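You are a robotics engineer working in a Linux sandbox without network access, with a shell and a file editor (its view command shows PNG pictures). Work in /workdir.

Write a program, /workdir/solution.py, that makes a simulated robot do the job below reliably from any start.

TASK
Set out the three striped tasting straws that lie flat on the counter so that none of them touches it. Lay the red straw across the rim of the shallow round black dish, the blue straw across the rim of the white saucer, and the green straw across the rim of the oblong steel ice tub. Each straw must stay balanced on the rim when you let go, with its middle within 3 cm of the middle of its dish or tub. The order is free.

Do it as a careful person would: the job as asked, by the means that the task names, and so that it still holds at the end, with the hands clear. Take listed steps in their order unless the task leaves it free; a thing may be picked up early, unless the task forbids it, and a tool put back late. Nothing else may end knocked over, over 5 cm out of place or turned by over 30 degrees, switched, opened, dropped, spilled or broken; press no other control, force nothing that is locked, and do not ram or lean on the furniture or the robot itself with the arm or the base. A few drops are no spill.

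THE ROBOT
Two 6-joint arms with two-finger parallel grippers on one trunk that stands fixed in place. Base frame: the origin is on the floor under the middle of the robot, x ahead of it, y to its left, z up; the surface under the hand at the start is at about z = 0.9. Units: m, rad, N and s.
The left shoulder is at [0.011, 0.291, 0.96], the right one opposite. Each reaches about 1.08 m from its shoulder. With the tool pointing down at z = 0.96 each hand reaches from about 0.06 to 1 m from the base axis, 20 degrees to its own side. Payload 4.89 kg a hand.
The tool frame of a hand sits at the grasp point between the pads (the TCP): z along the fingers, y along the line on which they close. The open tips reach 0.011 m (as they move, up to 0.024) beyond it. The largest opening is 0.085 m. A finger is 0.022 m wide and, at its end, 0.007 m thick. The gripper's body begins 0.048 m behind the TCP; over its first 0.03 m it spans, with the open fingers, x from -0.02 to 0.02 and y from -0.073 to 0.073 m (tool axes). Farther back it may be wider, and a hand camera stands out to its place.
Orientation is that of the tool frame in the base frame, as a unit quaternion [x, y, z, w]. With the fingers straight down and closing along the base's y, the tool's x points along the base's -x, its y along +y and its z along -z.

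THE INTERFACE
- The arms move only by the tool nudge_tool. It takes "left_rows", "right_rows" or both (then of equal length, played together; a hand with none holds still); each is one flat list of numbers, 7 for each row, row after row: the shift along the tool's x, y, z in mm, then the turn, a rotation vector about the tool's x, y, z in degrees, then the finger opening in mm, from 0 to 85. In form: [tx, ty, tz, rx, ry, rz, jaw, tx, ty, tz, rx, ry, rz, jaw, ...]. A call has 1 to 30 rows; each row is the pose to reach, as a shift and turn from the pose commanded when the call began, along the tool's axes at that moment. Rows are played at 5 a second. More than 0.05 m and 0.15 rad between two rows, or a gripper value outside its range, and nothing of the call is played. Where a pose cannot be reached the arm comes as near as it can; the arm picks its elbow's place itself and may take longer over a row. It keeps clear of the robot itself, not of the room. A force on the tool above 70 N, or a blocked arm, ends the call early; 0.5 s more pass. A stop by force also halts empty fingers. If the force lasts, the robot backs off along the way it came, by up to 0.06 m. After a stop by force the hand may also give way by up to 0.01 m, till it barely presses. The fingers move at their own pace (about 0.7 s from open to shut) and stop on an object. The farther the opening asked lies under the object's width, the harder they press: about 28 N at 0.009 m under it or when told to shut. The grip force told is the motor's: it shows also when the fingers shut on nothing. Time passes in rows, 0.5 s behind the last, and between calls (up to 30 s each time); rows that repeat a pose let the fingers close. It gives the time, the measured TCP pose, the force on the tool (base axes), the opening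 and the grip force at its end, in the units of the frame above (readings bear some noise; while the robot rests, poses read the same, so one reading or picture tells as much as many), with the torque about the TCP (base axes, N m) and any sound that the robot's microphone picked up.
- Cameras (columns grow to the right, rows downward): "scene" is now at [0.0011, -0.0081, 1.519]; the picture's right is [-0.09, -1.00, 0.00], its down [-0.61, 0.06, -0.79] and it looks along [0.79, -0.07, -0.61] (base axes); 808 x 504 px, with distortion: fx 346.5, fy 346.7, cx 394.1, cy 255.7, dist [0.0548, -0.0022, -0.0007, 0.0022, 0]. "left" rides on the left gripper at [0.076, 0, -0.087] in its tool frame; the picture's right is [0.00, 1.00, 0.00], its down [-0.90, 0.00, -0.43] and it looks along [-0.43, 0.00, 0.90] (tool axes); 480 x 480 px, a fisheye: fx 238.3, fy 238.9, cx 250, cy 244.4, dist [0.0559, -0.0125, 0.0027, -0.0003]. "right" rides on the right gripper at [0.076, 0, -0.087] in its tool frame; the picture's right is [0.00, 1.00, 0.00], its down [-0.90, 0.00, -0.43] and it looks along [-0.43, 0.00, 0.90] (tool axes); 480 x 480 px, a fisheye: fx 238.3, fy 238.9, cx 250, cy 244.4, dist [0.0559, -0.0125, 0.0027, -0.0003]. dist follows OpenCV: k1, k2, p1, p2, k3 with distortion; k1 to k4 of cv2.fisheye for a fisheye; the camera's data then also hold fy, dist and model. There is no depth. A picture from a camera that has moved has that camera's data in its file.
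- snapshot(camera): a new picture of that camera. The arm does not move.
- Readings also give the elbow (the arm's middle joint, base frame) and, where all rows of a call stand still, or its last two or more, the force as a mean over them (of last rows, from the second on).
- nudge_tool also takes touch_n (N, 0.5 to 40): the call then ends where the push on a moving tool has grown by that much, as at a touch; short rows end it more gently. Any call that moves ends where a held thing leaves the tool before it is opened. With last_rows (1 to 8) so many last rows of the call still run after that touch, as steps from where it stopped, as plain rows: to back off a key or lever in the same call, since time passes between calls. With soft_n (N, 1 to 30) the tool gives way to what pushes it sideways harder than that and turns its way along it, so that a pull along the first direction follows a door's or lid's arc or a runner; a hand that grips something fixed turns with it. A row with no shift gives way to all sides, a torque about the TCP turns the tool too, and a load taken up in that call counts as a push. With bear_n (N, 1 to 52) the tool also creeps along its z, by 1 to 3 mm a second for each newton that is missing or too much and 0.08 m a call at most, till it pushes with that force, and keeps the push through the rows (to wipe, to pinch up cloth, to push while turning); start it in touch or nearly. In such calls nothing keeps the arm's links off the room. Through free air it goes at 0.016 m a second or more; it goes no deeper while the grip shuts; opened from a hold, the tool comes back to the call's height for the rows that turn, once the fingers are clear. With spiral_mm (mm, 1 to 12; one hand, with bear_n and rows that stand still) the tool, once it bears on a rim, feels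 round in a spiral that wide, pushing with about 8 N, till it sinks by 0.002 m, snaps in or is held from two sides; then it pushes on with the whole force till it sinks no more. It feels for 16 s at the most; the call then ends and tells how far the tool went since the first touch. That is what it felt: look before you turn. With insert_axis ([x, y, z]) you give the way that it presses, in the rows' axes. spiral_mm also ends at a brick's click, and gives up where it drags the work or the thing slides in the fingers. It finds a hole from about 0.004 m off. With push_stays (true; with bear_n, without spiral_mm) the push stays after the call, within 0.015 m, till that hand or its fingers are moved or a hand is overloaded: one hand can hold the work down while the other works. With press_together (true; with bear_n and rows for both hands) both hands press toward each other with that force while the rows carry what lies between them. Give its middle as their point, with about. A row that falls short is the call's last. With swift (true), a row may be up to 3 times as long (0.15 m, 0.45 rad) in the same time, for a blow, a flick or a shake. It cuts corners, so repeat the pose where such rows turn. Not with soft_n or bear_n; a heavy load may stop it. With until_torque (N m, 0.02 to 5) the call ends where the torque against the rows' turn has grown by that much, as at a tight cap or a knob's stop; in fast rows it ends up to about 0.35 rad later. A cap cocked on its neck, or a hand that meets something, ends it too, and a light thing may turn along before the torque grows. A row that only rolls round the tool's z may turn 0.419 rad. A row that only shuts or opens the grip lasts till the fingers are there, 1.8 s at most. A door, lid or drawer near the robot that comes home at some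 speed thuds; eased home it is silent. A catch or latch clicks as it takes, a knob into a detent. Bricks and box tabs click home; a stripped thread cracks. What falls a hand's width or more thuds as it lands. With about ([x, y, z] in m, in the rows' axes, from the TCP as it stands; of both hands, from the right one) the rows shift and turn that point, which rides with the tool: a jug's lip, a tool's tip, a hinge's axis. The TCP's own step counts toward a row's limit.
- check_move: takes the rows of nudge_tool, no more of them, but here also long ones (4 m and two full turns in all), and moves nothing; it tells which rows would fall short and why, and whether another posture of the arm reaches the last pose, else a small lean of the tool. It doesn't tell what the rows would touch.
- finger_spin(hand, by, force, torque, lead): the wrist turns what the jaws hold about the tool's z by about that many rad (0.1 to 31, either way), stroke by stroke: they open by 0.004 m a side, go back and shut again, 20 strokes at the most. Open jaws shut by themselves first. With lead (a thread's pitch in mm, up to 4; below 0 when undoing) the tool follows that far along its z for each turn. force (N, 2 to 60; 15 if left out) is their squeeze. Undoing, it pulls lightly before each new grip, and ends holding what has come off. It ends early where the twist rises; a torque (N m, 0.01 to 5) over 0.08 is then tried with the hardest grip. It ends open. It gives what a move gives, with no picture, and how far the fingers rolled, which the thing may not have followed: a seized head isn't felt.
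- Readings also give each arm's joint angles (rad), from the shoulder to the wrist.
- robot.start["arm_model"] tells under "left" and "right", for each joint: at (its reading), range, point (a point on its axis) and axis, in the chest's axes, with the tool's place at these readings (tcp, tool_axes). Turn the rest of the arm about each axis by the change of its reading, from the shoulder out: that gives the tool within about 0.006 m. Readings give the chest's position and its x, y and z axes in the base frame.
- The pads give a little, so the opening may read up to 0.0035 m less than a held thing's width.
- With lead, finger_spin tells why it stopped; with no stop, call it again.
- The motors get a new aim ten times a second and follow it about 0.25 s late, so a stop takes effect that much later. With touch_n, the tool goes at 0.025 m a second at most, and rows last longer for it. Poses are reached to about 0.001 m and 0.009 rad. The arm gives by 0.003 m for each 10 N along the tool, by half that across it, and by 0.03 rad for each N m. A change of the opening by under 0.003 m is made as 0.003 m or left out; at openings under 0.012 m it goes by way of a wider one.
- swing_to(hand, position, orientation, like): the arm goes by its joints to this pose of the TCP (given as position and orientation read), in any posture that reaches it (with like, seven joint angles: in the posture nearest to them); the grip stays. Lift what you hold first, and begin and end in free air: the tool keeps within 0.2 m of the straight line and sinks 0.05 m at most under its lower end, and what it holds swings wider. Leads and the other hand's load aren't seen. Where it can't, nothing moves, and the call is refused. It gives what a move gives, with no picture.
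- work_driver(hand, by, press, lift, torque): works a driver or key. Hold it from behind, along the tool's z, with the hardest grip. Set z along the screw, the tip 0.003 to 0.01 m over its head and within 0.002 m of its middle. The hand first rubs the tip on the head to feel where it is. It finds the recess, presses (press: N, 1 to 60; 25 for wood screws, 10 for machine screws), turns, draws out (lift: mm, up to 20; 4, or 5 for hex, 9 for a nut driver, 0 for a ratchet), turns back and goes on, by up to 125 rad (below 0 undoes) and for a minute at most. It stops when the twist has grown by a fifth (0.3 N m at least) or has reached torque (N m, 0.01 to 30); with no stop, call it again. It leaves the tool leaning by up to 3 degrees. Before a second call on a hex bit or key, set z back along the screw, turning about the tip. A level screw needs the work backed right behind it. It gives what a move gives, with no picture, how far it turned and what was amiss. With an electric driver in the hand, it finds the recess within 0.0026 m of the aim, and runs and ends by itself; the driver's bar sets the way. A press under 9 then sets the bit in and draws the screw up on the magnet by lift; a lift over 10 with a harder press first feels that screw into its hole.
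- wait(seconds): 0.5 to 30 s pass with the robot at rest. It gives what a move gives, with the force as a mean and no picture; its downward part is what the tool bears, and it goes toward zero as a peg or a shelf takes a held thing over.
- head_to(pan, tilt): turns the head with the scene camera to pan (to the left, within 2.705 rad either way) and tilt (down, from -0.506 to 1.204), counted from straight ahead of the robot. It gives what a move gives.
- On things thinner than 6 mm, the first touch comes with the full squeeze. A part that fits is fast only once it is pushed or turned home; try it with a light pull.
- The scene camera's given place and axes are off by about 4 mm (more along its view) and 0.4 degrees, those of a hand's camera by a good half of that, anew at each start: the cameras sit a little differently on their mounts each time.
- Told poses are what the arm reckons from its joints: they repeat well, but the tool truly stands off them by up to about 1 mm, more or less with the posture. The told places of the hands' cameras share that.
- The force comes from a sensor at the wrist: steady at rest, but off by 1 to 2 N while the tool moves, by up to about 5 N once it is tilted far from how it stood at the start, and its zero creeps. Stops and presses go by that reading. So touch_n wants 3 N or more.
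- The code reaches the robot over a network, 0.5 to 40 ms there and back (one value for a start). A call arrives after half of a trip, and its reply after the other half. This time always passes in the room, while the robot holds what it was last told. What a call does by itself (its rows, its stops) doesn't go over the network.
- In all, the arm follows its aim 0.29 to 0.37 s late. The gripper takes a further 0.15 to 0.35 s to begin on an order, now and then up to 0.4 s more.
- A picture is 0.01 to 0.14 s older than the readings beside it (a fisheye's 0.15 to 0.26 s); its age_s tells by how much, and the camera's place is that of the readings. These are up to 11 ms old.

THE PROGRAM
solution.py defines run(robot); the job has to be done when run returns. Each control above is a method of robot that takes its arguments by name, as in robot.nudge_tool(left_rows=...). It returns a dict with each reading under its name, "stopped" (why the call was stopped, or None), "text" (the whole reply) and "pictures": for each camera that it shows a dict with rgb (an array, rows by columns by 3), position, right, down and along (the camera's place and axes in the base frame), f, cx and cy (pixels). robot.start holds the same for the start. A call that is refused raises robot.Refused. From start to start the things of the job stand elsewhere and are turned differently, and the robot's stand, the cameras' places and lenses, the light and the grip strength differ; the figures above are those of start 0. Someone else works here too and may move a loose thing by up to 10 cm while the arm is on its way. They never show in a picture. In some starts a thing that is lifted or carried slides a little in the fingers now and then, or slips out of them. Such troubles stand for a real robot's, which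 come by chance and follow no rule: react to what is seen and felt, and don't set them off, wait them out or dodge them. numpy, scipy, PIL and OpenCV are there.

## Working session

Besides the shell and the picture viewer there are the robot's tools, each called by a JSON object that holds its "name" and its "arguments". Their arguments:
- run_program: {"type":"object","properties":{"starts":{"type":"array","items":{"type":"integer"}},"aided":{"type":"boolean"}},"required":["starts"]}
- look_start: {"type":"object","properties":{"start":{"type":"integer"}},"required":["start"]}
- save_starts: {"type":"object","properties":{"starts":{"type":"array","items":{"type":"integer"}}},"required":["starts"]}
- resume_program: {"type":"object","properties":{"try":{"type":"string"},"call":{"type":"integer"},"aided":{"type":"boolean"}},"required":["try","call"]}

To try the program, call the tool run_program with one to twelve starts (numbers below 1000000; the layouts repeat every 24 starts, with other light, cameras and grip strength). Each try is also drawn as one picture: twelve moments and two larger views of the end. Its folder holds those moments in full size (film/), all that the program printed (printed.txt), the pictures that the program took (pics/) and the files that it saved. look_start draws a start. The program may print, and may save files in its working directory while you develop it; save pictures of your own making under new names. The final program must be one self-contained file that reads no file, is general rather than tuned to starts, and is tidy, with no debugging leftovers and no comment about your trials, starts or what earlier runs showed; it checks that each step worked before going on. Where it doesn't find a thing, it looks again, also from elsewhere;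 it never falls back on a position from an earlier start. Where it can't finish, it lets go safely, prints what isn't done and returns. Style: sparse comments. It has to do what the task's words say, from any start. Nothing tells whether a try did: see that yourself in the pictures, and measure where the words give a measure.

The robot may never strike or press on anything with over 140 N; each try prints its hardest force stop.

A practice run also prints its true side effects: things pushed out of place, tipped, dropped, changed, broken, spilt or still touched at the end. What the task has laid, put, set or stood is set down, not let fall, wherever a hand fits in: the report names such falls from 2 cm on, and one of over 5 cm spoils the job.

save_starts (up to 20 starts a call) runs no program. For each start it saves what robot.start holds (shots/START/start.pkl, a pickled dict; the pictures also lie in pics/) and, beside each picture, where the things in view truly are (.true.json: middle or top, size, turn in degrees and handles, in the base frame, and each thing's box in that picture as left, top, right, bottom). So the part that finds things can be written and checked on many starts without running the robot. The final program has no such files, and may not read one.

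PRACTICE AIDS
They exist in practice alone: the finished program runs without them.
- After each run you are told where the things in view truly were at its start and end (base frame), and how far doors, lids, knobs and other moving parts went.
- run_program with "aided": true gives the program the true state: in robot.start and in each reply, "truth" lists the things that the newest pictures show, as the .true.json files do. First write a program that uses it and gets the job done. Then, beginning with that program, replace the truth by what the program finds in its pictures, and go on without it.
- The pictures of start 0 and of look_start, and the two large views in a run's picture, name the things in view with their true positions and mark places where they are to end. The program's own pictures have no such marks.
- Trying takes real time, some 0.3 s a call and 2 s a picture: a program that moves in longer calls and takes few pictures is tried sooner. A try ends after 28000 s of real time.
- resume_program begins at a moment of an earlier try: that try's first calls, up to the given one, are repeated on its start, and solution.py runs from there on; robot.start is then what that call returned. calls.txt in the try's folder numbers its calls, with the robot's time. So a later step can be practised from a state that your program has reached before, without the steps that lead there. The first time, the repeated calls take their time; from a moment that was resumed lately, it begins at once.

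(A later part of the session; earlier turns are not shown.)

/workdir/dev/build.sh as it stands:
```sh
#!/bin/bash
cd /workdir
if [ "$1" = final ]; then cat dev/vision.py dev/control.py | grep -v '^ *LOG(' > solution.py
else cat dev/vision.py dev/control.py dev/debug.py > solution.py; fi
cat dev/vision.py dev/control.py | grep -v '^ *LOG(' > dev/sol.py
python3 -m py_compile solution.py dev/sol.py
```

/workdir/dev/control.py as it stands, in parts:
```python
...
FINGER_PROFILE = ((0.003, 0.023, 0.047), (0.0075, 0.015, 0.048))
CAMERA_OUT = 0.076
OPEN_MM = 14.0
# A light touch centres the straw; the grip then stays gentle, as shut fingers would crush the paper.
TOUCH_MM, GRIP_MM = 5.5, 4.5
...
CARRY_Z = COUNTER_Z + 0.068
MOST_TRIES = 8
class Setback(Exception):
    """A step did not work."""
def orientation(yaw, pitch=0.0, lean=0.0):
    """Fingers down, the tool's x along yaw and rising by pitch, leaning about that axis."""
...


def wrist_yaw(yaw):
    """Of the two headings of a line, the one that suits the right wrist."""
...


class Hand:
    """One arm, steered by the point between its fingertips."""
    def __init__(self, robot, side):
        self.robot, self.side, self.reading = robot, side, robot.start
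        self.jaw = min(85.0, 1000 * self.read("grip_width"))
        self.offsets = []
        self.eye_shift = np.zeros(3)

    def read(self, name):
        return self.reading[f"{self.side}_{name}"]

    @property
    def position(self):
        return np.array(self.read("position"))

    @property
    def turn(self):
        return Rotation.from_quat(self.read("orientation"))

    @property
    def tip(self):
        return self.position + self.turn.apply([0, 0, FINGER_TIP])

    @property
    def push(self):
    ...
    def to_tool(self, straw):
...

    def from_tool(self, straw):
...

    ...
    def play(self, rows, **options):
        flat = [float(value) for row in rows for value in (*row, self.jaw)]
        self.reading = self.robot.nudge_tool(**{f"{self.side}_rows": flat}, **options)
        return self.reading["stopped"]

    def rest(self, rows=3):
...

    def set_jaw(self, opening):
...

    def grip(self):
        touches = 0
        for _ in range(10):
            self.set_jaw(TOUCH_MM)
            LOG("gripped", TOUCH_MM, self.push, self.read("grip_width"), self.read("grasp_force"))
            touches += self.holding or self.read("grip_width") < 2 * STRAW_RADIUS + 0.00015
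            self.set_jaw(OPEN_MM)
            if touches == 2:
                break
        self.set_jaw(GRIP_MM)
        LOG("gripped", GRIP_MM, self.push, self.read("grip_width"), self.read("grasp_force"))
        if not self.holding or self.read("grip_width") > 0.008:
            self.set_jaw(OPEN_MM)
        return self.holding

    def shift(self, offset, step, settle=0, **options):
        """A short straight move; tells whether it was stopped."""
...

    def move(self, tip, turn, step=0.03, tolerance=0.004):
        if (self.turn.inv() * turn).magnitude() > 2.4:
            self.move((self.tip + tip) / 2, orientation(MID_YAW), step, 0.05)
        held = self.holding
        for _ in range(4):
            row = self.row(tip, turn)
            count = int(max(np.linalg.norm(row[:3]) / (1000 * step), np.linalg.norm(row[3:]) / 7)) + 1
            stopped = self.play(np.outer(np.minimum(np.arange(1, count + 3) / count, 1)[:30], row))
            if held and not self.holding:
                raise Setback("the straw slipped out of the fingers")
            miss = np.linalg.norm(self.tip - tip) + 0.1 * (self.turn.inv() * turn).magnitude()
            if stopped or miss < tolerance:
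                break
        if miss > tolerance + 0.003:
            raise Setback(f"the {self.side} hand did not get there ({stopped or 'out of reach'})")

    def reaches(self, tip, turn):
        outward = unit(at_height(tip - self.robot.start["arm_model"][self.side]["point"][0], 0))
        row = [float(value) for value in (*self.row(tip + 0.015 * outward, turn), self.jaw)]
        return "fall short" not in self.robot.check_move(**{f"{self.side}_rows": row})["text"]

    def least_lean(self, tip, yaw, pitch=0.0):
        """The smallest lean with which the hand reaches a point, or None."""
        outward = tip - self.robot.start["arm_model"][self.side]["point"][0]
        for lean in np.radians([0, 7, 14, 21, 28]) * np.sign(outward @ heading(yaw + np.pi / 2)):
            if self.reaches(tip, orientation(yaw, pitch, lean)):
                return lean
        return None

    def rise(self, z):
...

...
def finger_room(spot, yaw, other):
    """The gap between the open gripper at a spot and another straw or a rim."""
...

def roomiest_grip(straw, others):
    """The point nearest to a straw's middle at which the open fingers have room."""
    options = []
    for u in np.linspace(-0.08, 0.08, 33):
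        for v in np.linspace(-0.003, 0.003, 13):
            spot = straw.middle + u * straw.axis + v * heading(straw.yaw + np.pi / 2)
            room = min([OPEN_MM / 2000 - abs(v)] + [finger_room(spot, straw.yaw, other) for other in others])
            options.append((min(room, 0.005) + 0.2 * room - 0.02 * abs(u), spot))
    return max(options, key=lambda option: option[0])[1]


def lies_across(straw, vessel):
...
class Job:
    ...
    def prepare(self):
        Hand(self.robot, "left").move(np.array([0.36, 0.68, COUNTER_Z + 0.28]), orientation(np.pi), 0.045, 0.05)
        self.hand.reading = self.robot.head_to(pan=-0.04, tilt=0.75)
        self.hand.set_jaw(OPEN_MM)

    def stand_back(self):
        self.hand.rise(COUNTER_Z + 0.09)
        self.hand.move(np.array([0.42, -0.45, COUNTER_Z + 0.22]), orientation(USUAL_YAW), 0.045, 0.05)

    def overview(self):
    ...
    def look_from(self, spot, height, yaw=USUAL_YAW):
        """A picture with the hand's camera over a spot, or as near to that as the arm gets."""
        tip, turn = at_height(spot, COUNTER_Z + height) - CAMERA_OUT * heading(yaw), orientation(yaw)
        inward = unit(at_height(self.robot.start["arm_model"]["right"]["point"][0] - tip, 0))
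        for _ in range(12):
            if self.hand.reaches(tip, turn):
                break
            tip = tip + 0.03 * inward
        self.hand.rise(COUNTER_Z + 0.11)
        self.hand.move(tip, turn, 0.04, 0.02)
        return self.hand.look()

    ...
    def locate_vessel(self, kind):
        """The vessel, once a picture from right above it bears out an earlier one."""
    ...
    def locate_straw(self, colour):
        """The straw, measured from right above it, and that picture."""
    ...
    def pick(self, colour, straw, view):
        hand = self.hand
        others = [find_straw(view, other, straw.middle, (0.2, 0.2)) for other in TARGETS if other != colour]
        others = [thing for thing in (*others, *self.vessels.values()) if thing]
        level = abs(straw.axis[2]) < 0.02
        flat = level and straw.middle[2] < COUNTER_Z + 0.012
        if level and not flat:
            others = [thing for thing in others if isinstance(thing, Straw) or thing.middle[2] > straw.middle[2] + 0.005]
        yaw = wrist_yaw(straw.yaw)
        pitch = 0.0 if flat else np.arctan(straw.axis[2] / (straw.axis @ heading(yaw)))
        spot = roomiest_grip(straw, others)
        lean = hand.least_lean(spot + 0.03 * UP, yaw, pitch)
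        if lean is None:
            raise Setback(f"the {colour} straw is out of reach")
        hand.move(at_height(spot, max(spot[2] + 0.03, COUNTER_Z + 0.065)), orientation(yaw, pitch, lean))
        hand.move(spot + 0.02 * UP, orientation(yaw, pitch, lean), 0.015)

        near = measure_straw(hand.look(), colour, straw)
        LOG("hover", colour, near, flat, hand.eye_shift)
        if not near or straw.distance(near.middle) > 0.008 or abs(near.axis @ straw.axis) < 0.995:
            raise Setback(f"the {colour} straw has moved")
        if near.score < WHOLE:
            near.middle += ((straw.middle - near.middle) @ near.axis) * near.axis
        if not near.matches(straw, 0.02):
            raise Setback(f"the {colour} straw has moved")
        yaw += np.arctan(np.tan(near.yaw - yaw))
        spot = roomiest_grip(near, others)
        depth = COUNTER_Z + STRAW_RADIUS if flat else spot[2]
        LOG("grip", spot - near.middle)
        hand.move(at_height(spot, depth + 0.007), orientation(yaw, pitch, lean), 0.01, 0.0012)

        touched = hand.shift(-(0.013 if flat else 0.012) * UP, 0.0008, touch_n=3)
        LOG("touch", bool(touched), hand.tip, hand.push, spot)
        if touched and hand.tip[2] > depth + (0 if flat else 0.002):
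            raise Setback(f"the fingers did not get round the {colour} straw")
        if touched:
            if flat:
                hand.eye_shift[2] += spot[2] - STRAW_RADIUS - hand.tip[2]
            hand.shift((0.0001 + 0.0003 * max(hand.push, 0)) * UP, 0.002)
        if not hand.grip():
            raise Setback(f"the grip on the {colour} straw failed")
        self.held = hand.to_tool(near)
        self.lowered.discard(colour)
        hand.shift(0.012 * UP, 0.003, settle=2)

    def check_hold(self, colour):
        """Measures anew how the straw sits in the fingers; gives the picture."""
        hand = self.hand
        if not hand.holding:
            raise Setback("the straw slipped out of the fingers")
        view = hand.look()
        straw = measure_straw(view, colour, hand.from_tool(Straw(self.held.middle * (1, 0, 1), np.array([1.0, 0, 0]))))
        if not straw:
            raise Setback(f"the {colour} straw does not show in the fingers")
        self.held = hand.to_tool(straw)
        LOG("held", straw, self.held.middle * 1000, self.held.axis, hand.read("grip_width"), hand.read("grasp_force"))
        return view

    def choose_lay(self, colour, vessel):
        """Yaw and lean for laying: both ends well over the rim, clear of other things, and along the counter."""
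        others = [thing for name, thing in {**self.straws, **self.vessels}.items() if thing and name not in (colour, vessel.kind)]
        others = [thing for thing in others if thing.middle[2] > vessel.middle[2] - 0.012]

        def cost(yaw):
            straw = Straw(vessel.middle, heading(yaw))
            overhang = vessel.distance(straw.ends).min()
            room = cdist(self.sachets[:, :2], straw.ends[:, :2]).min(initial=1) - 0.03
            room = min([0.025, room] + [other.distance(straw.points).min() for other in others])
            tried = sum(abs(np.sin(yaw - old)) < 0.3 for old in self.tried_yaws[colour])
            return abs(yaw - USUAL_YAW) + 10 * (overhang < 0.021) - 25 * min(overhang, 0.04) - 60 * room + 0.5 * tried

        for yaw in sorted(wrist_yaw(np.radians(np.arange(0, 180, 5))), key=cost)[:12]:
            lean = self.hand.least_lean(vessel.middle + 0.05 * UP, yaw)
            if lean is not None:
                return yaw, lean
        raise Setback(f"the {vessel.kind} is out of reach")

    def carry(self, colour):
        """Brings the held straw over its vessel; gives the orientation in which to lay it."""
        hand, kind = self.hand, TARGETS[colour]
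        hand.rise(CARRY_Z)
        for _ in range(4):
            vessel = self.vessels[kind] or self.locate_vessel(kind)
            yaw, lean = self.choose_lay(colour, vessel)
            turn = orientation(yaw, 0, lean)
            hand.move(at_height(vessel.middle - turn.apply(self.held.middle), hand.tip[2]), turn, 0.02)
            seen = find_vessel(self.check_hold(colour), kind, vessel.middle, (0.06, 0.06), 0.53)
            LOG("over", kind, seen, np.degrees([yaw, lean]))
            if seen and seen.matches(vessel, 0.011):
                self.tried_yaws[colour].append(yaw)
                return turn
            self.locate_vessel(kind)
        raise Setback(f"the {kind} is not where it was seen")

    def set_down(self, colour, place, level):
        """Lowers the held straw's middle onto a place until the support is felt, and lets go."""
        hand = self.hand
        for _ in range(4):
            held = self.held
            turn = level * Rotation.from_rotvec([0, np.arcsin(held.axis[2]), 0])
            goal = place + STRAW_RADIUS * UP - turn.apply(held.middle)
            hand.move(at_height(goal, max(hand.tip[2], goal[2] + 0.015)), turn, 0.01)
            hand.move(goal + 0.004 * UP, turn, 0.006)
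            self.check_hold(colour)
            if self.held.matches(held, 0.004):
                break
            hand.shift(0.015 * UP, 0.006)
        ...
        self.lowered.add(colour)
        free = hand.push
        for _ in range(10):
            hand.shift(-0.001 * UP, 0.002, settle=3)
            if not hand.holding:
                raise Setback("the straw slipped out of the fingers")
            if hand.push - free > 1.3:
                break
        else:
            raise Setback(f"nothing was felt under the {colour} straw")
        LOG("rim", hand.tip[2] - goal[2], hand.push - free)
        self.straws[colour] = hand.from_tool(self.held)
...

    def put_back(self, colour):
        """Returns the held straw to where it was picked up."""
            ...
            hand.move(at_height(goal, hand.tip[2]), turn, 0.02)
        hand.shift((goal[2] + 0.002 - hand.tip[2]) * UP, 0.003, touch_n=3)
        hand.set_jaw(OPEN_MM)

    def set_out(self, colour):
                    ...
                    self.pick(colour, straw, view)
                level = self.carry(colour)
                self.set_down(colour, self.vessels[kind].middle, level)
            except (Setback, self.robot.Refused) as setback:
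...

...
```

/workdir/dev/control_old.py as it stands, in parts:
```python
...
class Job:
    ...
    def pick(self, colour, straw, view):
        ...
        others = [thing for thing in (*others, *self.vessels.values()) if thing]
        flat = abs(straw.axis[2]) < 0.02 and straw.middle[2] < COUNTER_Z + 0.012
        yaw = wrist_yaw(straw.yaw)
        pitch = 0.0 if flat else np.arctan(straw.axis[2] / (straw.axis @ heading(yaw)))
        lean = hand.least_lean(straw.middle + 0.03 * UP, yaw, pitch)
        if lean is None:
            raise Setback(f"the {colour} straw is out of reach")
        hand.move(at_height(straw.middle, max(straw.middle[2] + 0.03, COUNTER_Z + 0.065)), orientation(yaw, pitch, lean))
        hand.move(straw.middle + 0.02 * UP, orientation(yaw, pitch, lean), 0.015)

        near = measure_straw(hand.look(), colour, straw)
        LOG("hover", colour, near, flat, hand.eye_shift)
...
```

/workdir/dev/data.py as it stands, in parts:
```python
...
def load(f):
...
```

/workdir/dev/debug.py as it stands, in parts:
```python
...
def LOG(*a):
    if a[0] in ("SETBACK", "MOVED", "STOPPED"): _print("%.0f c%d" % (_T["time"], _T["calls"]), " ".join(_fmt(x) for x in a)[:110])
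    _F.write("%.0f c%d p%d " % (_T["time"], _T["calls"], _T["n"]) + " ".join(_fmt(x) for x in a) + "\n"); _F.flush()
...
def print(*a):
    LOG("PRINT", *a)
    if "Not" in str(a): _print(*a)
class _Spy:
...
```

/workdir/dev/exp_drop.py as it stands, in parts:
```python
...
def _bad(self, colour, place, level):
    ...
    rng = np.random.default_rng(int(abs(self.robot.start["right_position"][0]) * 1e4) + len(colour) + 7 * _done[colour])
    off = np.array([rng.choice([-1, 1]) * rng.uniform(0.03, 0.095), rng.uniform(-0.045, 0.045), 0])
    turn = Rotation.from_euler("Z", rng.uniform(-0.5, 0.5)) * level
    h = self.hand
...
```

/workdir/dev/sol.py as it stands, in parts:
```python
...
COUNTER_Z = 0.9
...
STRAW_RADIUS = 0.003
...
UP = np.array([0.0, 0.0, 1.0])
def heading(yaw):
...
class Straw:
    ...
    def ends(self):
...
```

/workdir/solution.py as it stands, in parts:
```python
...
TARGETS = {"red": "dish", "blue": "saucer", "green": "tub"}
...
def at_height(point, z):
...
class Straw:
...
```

```bash
cd /workdir && python3 - <<'E'
s=open('dev/control.py').read()
def rep(a,b):
    global s
    assert s.count(a)==1,(s.count(a),a)
    s=s.replace(a,b)
rep('''        flat = [float(value) for row in rows for value in (*row, self.jaw)]
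        self.reading = self.robot.nudge_tool(**{f"{self.side}_rows": flat}, **options)
''','''        held = self.holding
        flat = [float(value) for row in rows for value in (*row, self.jaw)]
        self.reading = self.robot.nudge_tool(**{f"{self.side}_rows": flat}, **options)
        if held and not self.holding:
            raise Setback("the straw slipped out of the fingers")
''')
rep('''        held = self.holding
        for _ in range(4):
''','''        for _ in range(4):
''')
rep('''            if held and not self.holding:
                raise Setback("the straw slipped out of the fingers")
            miss''','''            miss''')
rep('''            if not hand.holding:
                raise Setback("the straw slipped out of the fingers")
            if hand.push''','''            if hand.push''')
rep('''        touches = 0
        for _ in range(10):
            self.set_jaw(TOUCH_MM)
            LOG("gripped", TOUCH_MM, self.push, self.read("grip_width"), self.read("grasp_force"))
            touches += self.holding or self.read("grip_width") < 2 * STRAW_RADIUS + 0.00015
            self.set_jaw(OPEN_MM)
''','''        touches = 0
        for _ in range(10):
            self.set_jaw(TOUCH_MM)
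            LOG("gripped", TOUCH_MM, self.push, self.read("grip_width"), self.read("grasp_force"))
            if self.read("grasp_force") > 3 and self.width < TOUCH_MM:
                return True
            touches += self.holding or self.width < 2000 * STRAW_RADIUS + 0.15
            self.set_jaw(OPEN_MM)
''')
rep('''self.read("grip_width") > 0.008''','''self.width > 8''')
rep('''        self.jaw = min(85.0, 1000 * self.read("grip_width"))''','''        self.jaw = min(85.0, self.width)''')
rep('''    @property
    def holding''','''    @property
    def width(self):
        return 1000 * self.read("grip_width")

    @property
    def holding''')
rep('''[0, 7, 14, 21, 28]''','''[0, 4, 8, 14, 21, 28]''')
rep('''            room = min([OPEN_MM / 2000 - abs(v)] + [finger_room(spot, straw.yaw, other) for other in others])
            options.append((min(room, 0.005) + 0.2 * room - 0.02 * abs(u), spot))''',
'''            outside = min([0.02] + [finger_room(spot, straw.yaw, other) for other in others])
            room = min(outside, OPEN_MM / 2000 - abs(v))
            options.append((min(room, 0.005) + 0.2 * room + 0.04 * outside - 0.02 * abs(u), spot))''')
rep('''        level = abs(straw.axis[2]) < 0.02
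        flat = level and straw.middle[2] < COUNTER_Z + 0.012
        if level and not flat:
            others = [thing for thing in others if isinstance(thing, Straw) or thing.middle[2] > straw.middle[2] + 0.005]
        yaw = wrist_yaw(straw.yaw)
        pitch = 0.0 if flat else np.arctan(straw.axis[2] / (straw.axis @ heading(yaw)))
        spot = roomiest_grip(straw, others)
        lean = hand.least_lean(spot + 0.03 * UP, yaw, pitch)
        if lean is None:
            raise''','''        flat = abs(straw.axis[2]) < 0.02 and straw.middle[2] < COUNTER_Z + 0.012
        yaw = wrist_yaw(straw.yaw)
        slope = np.arctan(straw.axis[2] / (straw.axis @ heading(yaw)))
        spot = roomiest_grip(straw, others)
        for pitch in [0.0] if flat else [slope, slope / 2, 0.0]:
            lean = hand.least_lean(spot + 0.03 * UP, yaw, pitch)
            if lean is not None:
                break
        else:
            raise''')
rep('''        touched = hand.shift(-(0.013 if flat else 0.012) * UP, 0.0008, touch_n=3)
        LOG("touch", bool(touched), hand.tip, hand.push, spot)
        if touched and hand.tip[2] > depth + (0 if flat else 0.002):
            raise Setback(f"the fingers did not get round the {colour} straw")
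        if touched:
            if flat:
                hand.eye_shift[2] += spot[2] - STRAW_RADIUS - hand.tip[2]
            hand.shift((0.0001 + 0.0003 * max(hand.push, 0)) * UP, 0.002)
''','''        free = hand.push
        touched = hand.shift(-(0.013 if flat else 0.012) * UP, 0.0008, touch_n=3) or hand.push - free > 1
        LOG("touch", bool(touched), hand.tip, hand.push - free, spot)
        if touched:
            if hand.tip[2] > depth + (0 if flat else 0.002):
                raise Setback(f"the fingers did not get round the {colour} straw")
            if flat and not lean:
                hand.eye_shift[2] += spot[2] - STRAW_RADIUS - hand.tip[2]
            hand.shift(((0.0002 if flat else 0.0006) + ARM_GIVE * max(hand.push - free, 0)) * UP, 0.002)
''')
rep('''CAMERA_OUT = 0.076
''','''CAMERA_OUT = 0.076
ARM_GIVE = 0.0003
''')
rep('''        hand.rise(CARRY_Z)
        for _ in range(4):
            vessel = self.vessels[kind] or self.locate_vessel(kind)
            yaw, lean = self.choose_lay(colour, vessel)
            turn = orientation(yaw, 0, lean)
''','''        hand.rise(CARRY_Z + max(hand.tip[2] - hand.from_tool(self.held).ends[:, 2].min(), 0))
        for _ in range(4):
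            vessel = self.vessels[kind] or self.locate_vessel(kind)
            yaw, lean = self.choose_lay(colour, vessel)
            turn = self.levelling(yaw, lean)
''')
rep('''                return turn
''','''                return yaw, lean
''')
rep('''gives the orientation in which to lay it''','''gives the yaw and lean for laying it''')
rep('''    def carry(self''','''    def levelling(self, yaw, lean):
        """The hand's orientation in which the held straw is level."""
        return orientation(yaw, 0, lean) * Rotation.from_rotvec([0, np.arcsin(self.held.axis[2]), 0])

    def carry(self''')
rep('''def set_down(self, colour, place, level):''','''def set_down(self, colour, place, yaw, lean):''')
rep('''            held = self.held
            turn = level * Rotation.from_rotvec([0, np.arcsin(held.axis[2]), 0])
''','''            held, turn = self.held, self.levelling(yaw, lean)
''')
rep('''                level = self.carry(colour)
                self.set_down(colour, self.vessels[kind].middle, level)''','''                yaw, lean = self.carry(colour)
                self.set_down(colour, self.vessels[kind].middle, yaw, lean)''')
rep('''        hand.shift((goal[2] + 0.002 - hand.tip[2]) * UP, 0.003, touch_n=3)''','''            hand.shift((goal[2] + 0.002 - hand.tip[2]) * UP, 0.003, touch_n=3)''')
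open('dev/control.py','w').write(s)
E
python3 - <<'E'
import glob,json,numpy as np
for f in sorted(glob.glob('/workdir/shots/*/pics/*scene*.true.json'),key=lambda f:int(f.split('/')[3]))[:20]:
    D=json.load(open(f)); D=D if isinstance(D,list) else D.get('things',D)
    print(f.split('/')[3],*[f"{t['name'][-4:]} {t['centre'][:2]} {np.hypot(t['centre'][0]-.011,t['centre'][1]+.291):.2f}" for t in D if t['name'] in('saucer','rimming dish','ice tub')])
E
sed -n '/def put_back/,$p' dev/control.py
```

```text
0 dish [0.745, -0.02] 0.78 ucer [0.855, -0.236] 0.85  tub [0.522, 0.197] 0.71
1 dish [0.799, 0.013] 0.84 ucer [0.933, -0.22] 0.92  tub [0.582, 0.233] 0.77
2 dish [0.66, -0.261] 0.65 ucer [0.922, -0.299] 0.91  tub [0.545, 0.231] 0.75
3 dish [0.707, 0.056] 0.78 ucer [0.816, -0.155] 0.82  tub [0.476, 0.265] 0.72
4 dish [0.798, 0.077] 0.87 ucer [0.75, -0.128] 0.76  tub [0.591, 0.223] 0.77
5 dish [0.868, -0.062] 0.89 ucer [0.866, -0.266] 0.86  tub [0.515, 0.163] 0.68
6 dish [0.851, -0.009] 0.89 ucer [0.808, -0.319] 0.80  tub [0.58, 0.108] 0.69
7 dish [0.755, 0.025] 0.81 ucer [0.932, -0.203] 0.93  tub [0.535, 0.272] 0.77
8 dish [0.761, 0.01] 0.81 ucer [0.712, -0.199] 0.71  tub [0.464, 0.247] 0.70
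9 dish [0.775, -0.099] 0.79 ucer [0.886, -0.316] 0.88  tub [0.578, 0.159] 0.72
10 dish [0.791, 0.012] 0.84 ucer [0.739, -0.264] 0.73  tub [0.526, 0.232] 0.73
11 dish [0.831, 0.069] 0.90 ucer [0.757, -0.261] 0.75  tub [0.523, 0.143] 0.67
12 dish [0.921, -0.182] 0.92 ucer [0.716, -0.301] 0.71  tub [0.555, 0.104] 0.67
13 dish [0.777, -0.008] 0.82 ucer [0.682, -0.288] 0.67  tub [0.576, 0.179] 0.73
14 dish [0.854, 0.116] 0.94 ucer [0.768, -0.152] 0.77  tub [0.591, 0.229] 0.78
15 dish [0.831, 0.038] 0.88 ucer [0.862, -0.182] 0.86  tub [0.588, 0.198] 0.76
16 dish [0.818, 0.079] 0.89 ucer [0.901, -0.152] 0.90  tub [0.496, 0.274] 0.74
17 dish [0.833, 0.05] 0.89 ucer [0.85, -0.243] 0.84  tub [0.542, 0.235] 0.75
18 dish [0.705, 0.006] 0.75 ucer [0.601, -0.236] 0.59  tub [0.469, 0.247] 0.71
19 dish [0.809, 0.003] 0.85 ucer [0.679, -0.25] 0.67  tub [0.491, 0.258] 0.73
    def put_back(self, colour):
        """Returns the held straw to where it was picked up."""
        hand, origin = self.hand, self.straws[colour]
        turn = orientation(wrist_yaw(origin.yaw))
        goal = origin.middle - turn.apply(self.held.middle)
        with suppress(Setback):
            hand.rise(CARRY_Z)
            hand.move(at_height(goal, hand.tip[2]), turn, 0.02)
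            hand.shift((goal[2] + 0.002 - hand.tip[2]) * UP, 0.003, touch_n=3)
        hand.set_jaw(OPEN_MM)

    def set_out(self, colour):
        """Works on a straw until it is seen to lie across its vessel; else gives what went wrong."""
        hand, kind = self.hand, TARGETS[colour]
        trouble = "it does not stay there"
        while self.tries[colour] <= MOST_TRIES:
            try:
                if not hand.holding:
                    vessel = self.locate_vessel(kind)
                    straw, view = self.locate_straw(colour)
                    if colour in self.lowered and lies_across(straw, vessel):
                        LOG("DONE", colour)
                        return None
                    if self.tries[colour] == MOST_TRIES:
                        break
                    self.pick(colour, straw, view)
                yaw, lean = self.carry(colour)
                self.set_down(colour, self.vessels[kind].middle, yaw, lean)
            except (Setback, self.robot.Refused) as setback:
                LOG("SETBACK", setback)
                trouble = str(setback)
                hand.rest()
                if hand.jaw < OPEN_MM and not hand.holding:
                    self.straws[colour] = Straw(at_height(hand.tip, COUNTER_Z + 0.015), hand.turn.apply([1, 0, 0]))
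                    hand.set_jaw(OPEN_MM)
            self.tries[colour] += 1
        if hand.holding:
            self.put_back(colour)
        return trouble

    def run(self):
        self.prepare()
        self.overview()
        order = sorted(TARGETS, key=lambda colour: -vessel.middle[0] if (vessel := self.vessels[TARGETS[colour]]) else 0)
        # The last round only looks, so that it sees all three straws as they are left.
        before = None
        while before != self.tries:
            before = dict(self.tries)
            troubles = {colour: self.set_out(colour) for colour in order}
        self.stand_back()
        for colour, trouble in troubles.items():
            if trouble:
                print(f"Not done: the {colour} straw is not across the {TARGETS[colour]} ({trouble}).")
            else:
                print(f"The {colour} straw lies across the {TARGETS[colour]}.")


def run(robot):
    Job(robot).run()
```

```bash
cd /workdir && python3 - <<'E'
s=open('dev/control.py').read()
def rep(a,b,n=1):
    global s
    assert s.count(a)==n,(s.count(a),a)
    s=s.replace(a,b)
rep('''            hand.shift((goal[2] + 0.002''','''        with suppress(Setback):
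            hand.shift((goal[2] + 0.002''')
rep('''        self.offsets = []
''','''        self.shoulder = np.array(robot.start["arm_model"][side]["point"][0])
        self.offsets = []
''')
rep('''self.robot.start["arm_model"][self.side]["point"][0]''','self.shoulder',2)
rep('''self.robot.start["arm_model"]["right"]["point"][0]''','self.hand.shoulder')
rep('''def roomiest_grip(straw, others):
    """The point nearest to a straw's middle at which the open fingers have room."""''','''def roomiest_grip(straw, others, shoulder):
    """The point nearest to a straw's middle that is in easy reach and leaves the open fingers room."""''')
rep('''            options.append((min(room, 0.005) + 0.2 * room + 0.04 * outside - 0.02 * abs(u), spot))''',
'''            stretch = max(np.linalg.norm((spot - shoulder)[:2]) - EASY_REACH, 0)
            options.append((min(room, 0.005) + 0.2 * room + 0.04 * outside - 0.02 * abs(u) - 0.1 * stretch, spot))''')
rep('roomiest_grip(straw, others)','roomiest_grip(straw, others, hand.shoulder)')
rep('roomiest_grip(near, others)','roomiest_grip(near, others, hand.shoulder)')
rep('''ARM_GIVE = 0.0003
''','''ARM_GIVE = 0.0003
EASY_REACH = 0.93
''')
i=s.index('    def set_out(self')
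s=s[:i]+'''    def recover(self, colour):
        """Opens fingers that have lost their straw; the search for it then begins under them."""
        hand = self.hand
        with suppress(Setback):
            hand.rest()
        if hand.jaw < OPEN_MM and not hand.holding:
            self.straws[colour] = Straw(at_height(hand.tip, COUNTER_Z + 0.015), hand.turn.apply([1, 0, 0]))
            hand.set_jaw(OPEN_MM)

    def set_out(self, colour):
        """Works on a straw until it has been lowered onto its vessel and is seen to lie across it."""
        hand, kind = self.hand, TARGETS[colour]
        while self.tries[colour] <= MOST_TRIES:
            try:
                if not hand.holding:
                    vessel = self.locate_vessel(kind)
                    straw, view = self.locate_straw(colour)
                    if colour in self.lowered and lies_across(straw, vessel):
                        LOG("DONE", colour)
                        return True
                    if self.tries[colour] == MOST_TRIES:
                        break
                    self.pick(colour, straw, view)
                yaw, lean = self.carry(colour)
                self.set_down(colour, self.vessels[kind].middle, yaw, lean)
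                self.troubles.pop(colour, None)
            except (Setback, self.robot.Refused) as setback:
                LOG("SETBACK", setback)
                self.troubles[colour] = str(setback)
                self.recover(colour)
            self.tries[colour] += 1
        if hand.holding:
            self.put_back(colour)
        return False

    def run(self):
        self.prepare()
        self.overview()
        ahead = {kind: vessel.middle[0] for kind, vessel in self.vessels.items() if vessel}
        order = sorted(TARGETS, key=lambda colour: -ahead.get(TARGETS[colour], 0))
        # The last round only looks, so that it sees all three straws as they are left.
        before = None
        while before != self.tries:
            before = dict(self.tries)
            done = [colour for colour in order if self.set_out(colour)]
        self.stand_back()
        for colour, kind in TARGETS.items():
            if colour in done:
                print(f"The {colour} straw lies across the {kind}.")
            else:
                trouble = self.troubles.get(colour, "it does not stay there")
                print(f"Not done: the {colour} straw is not laid across the {kind} ({trouble}).")


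def run(robot):
    Job(robot).run()
'''
rep('''        self.hand.rise(COUNTER_Z + 0.09)
        self.hand.move(np.array([0.42''','''        with suppress(Setback):
            self.hand.rise(COUNTER_Z + 0.09)
            self.hand.move(np.array([0.42''')
rep('''        Hand(self.robot, "left").move(''','''        with suppress(Setback):
            Hand(self.robot, "left").move(''')
rep('''        self.held = hand.to_tool(near)
''','''        if hand.read("grasp_force") > 15:
            print(f"The {colour} straw was squeezed with {hand.read('grasp_force'):.0f} N and may be crushed.")
        self.held = hand.to_tool(near)
''')
open('dev/control.py','w').write(s)

s=open('dev/exp_drop.py').read()
s=s.replace('place, level):','place, yaw, lean):\n    level = self.levelling(yaw, lean)').replace('colour, place, level)','colour, place, yaw, lean)')
s=s.replace('rng.uniform(-0.045, 0.045)','rng.uniform(-0.035, 0.035)').replace('rng.uniform(-0.5, 0.5)','rng.uniform(-0.3, 0.3)')
open('dev/exp_drop.py','w').write(s)
s=open('dev/debug.py').read()
s=s.replace('if "Not" in str(a)','if "Not" in str(a) or "crush" in str(a)')
s=s.replace('''if a[0] in ("SETBACK", "MOVED", "STOPPED"):''','''if a[0] in ("SETBACK", "MOVED", "STOPPED") and "left the tool" not in str(a[1]):''')
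open('dev/debug.py','w').write(s)
E
dev/build.sh && cat dev/exp_drop.py >> solution.py
```

```text
(no output)
```

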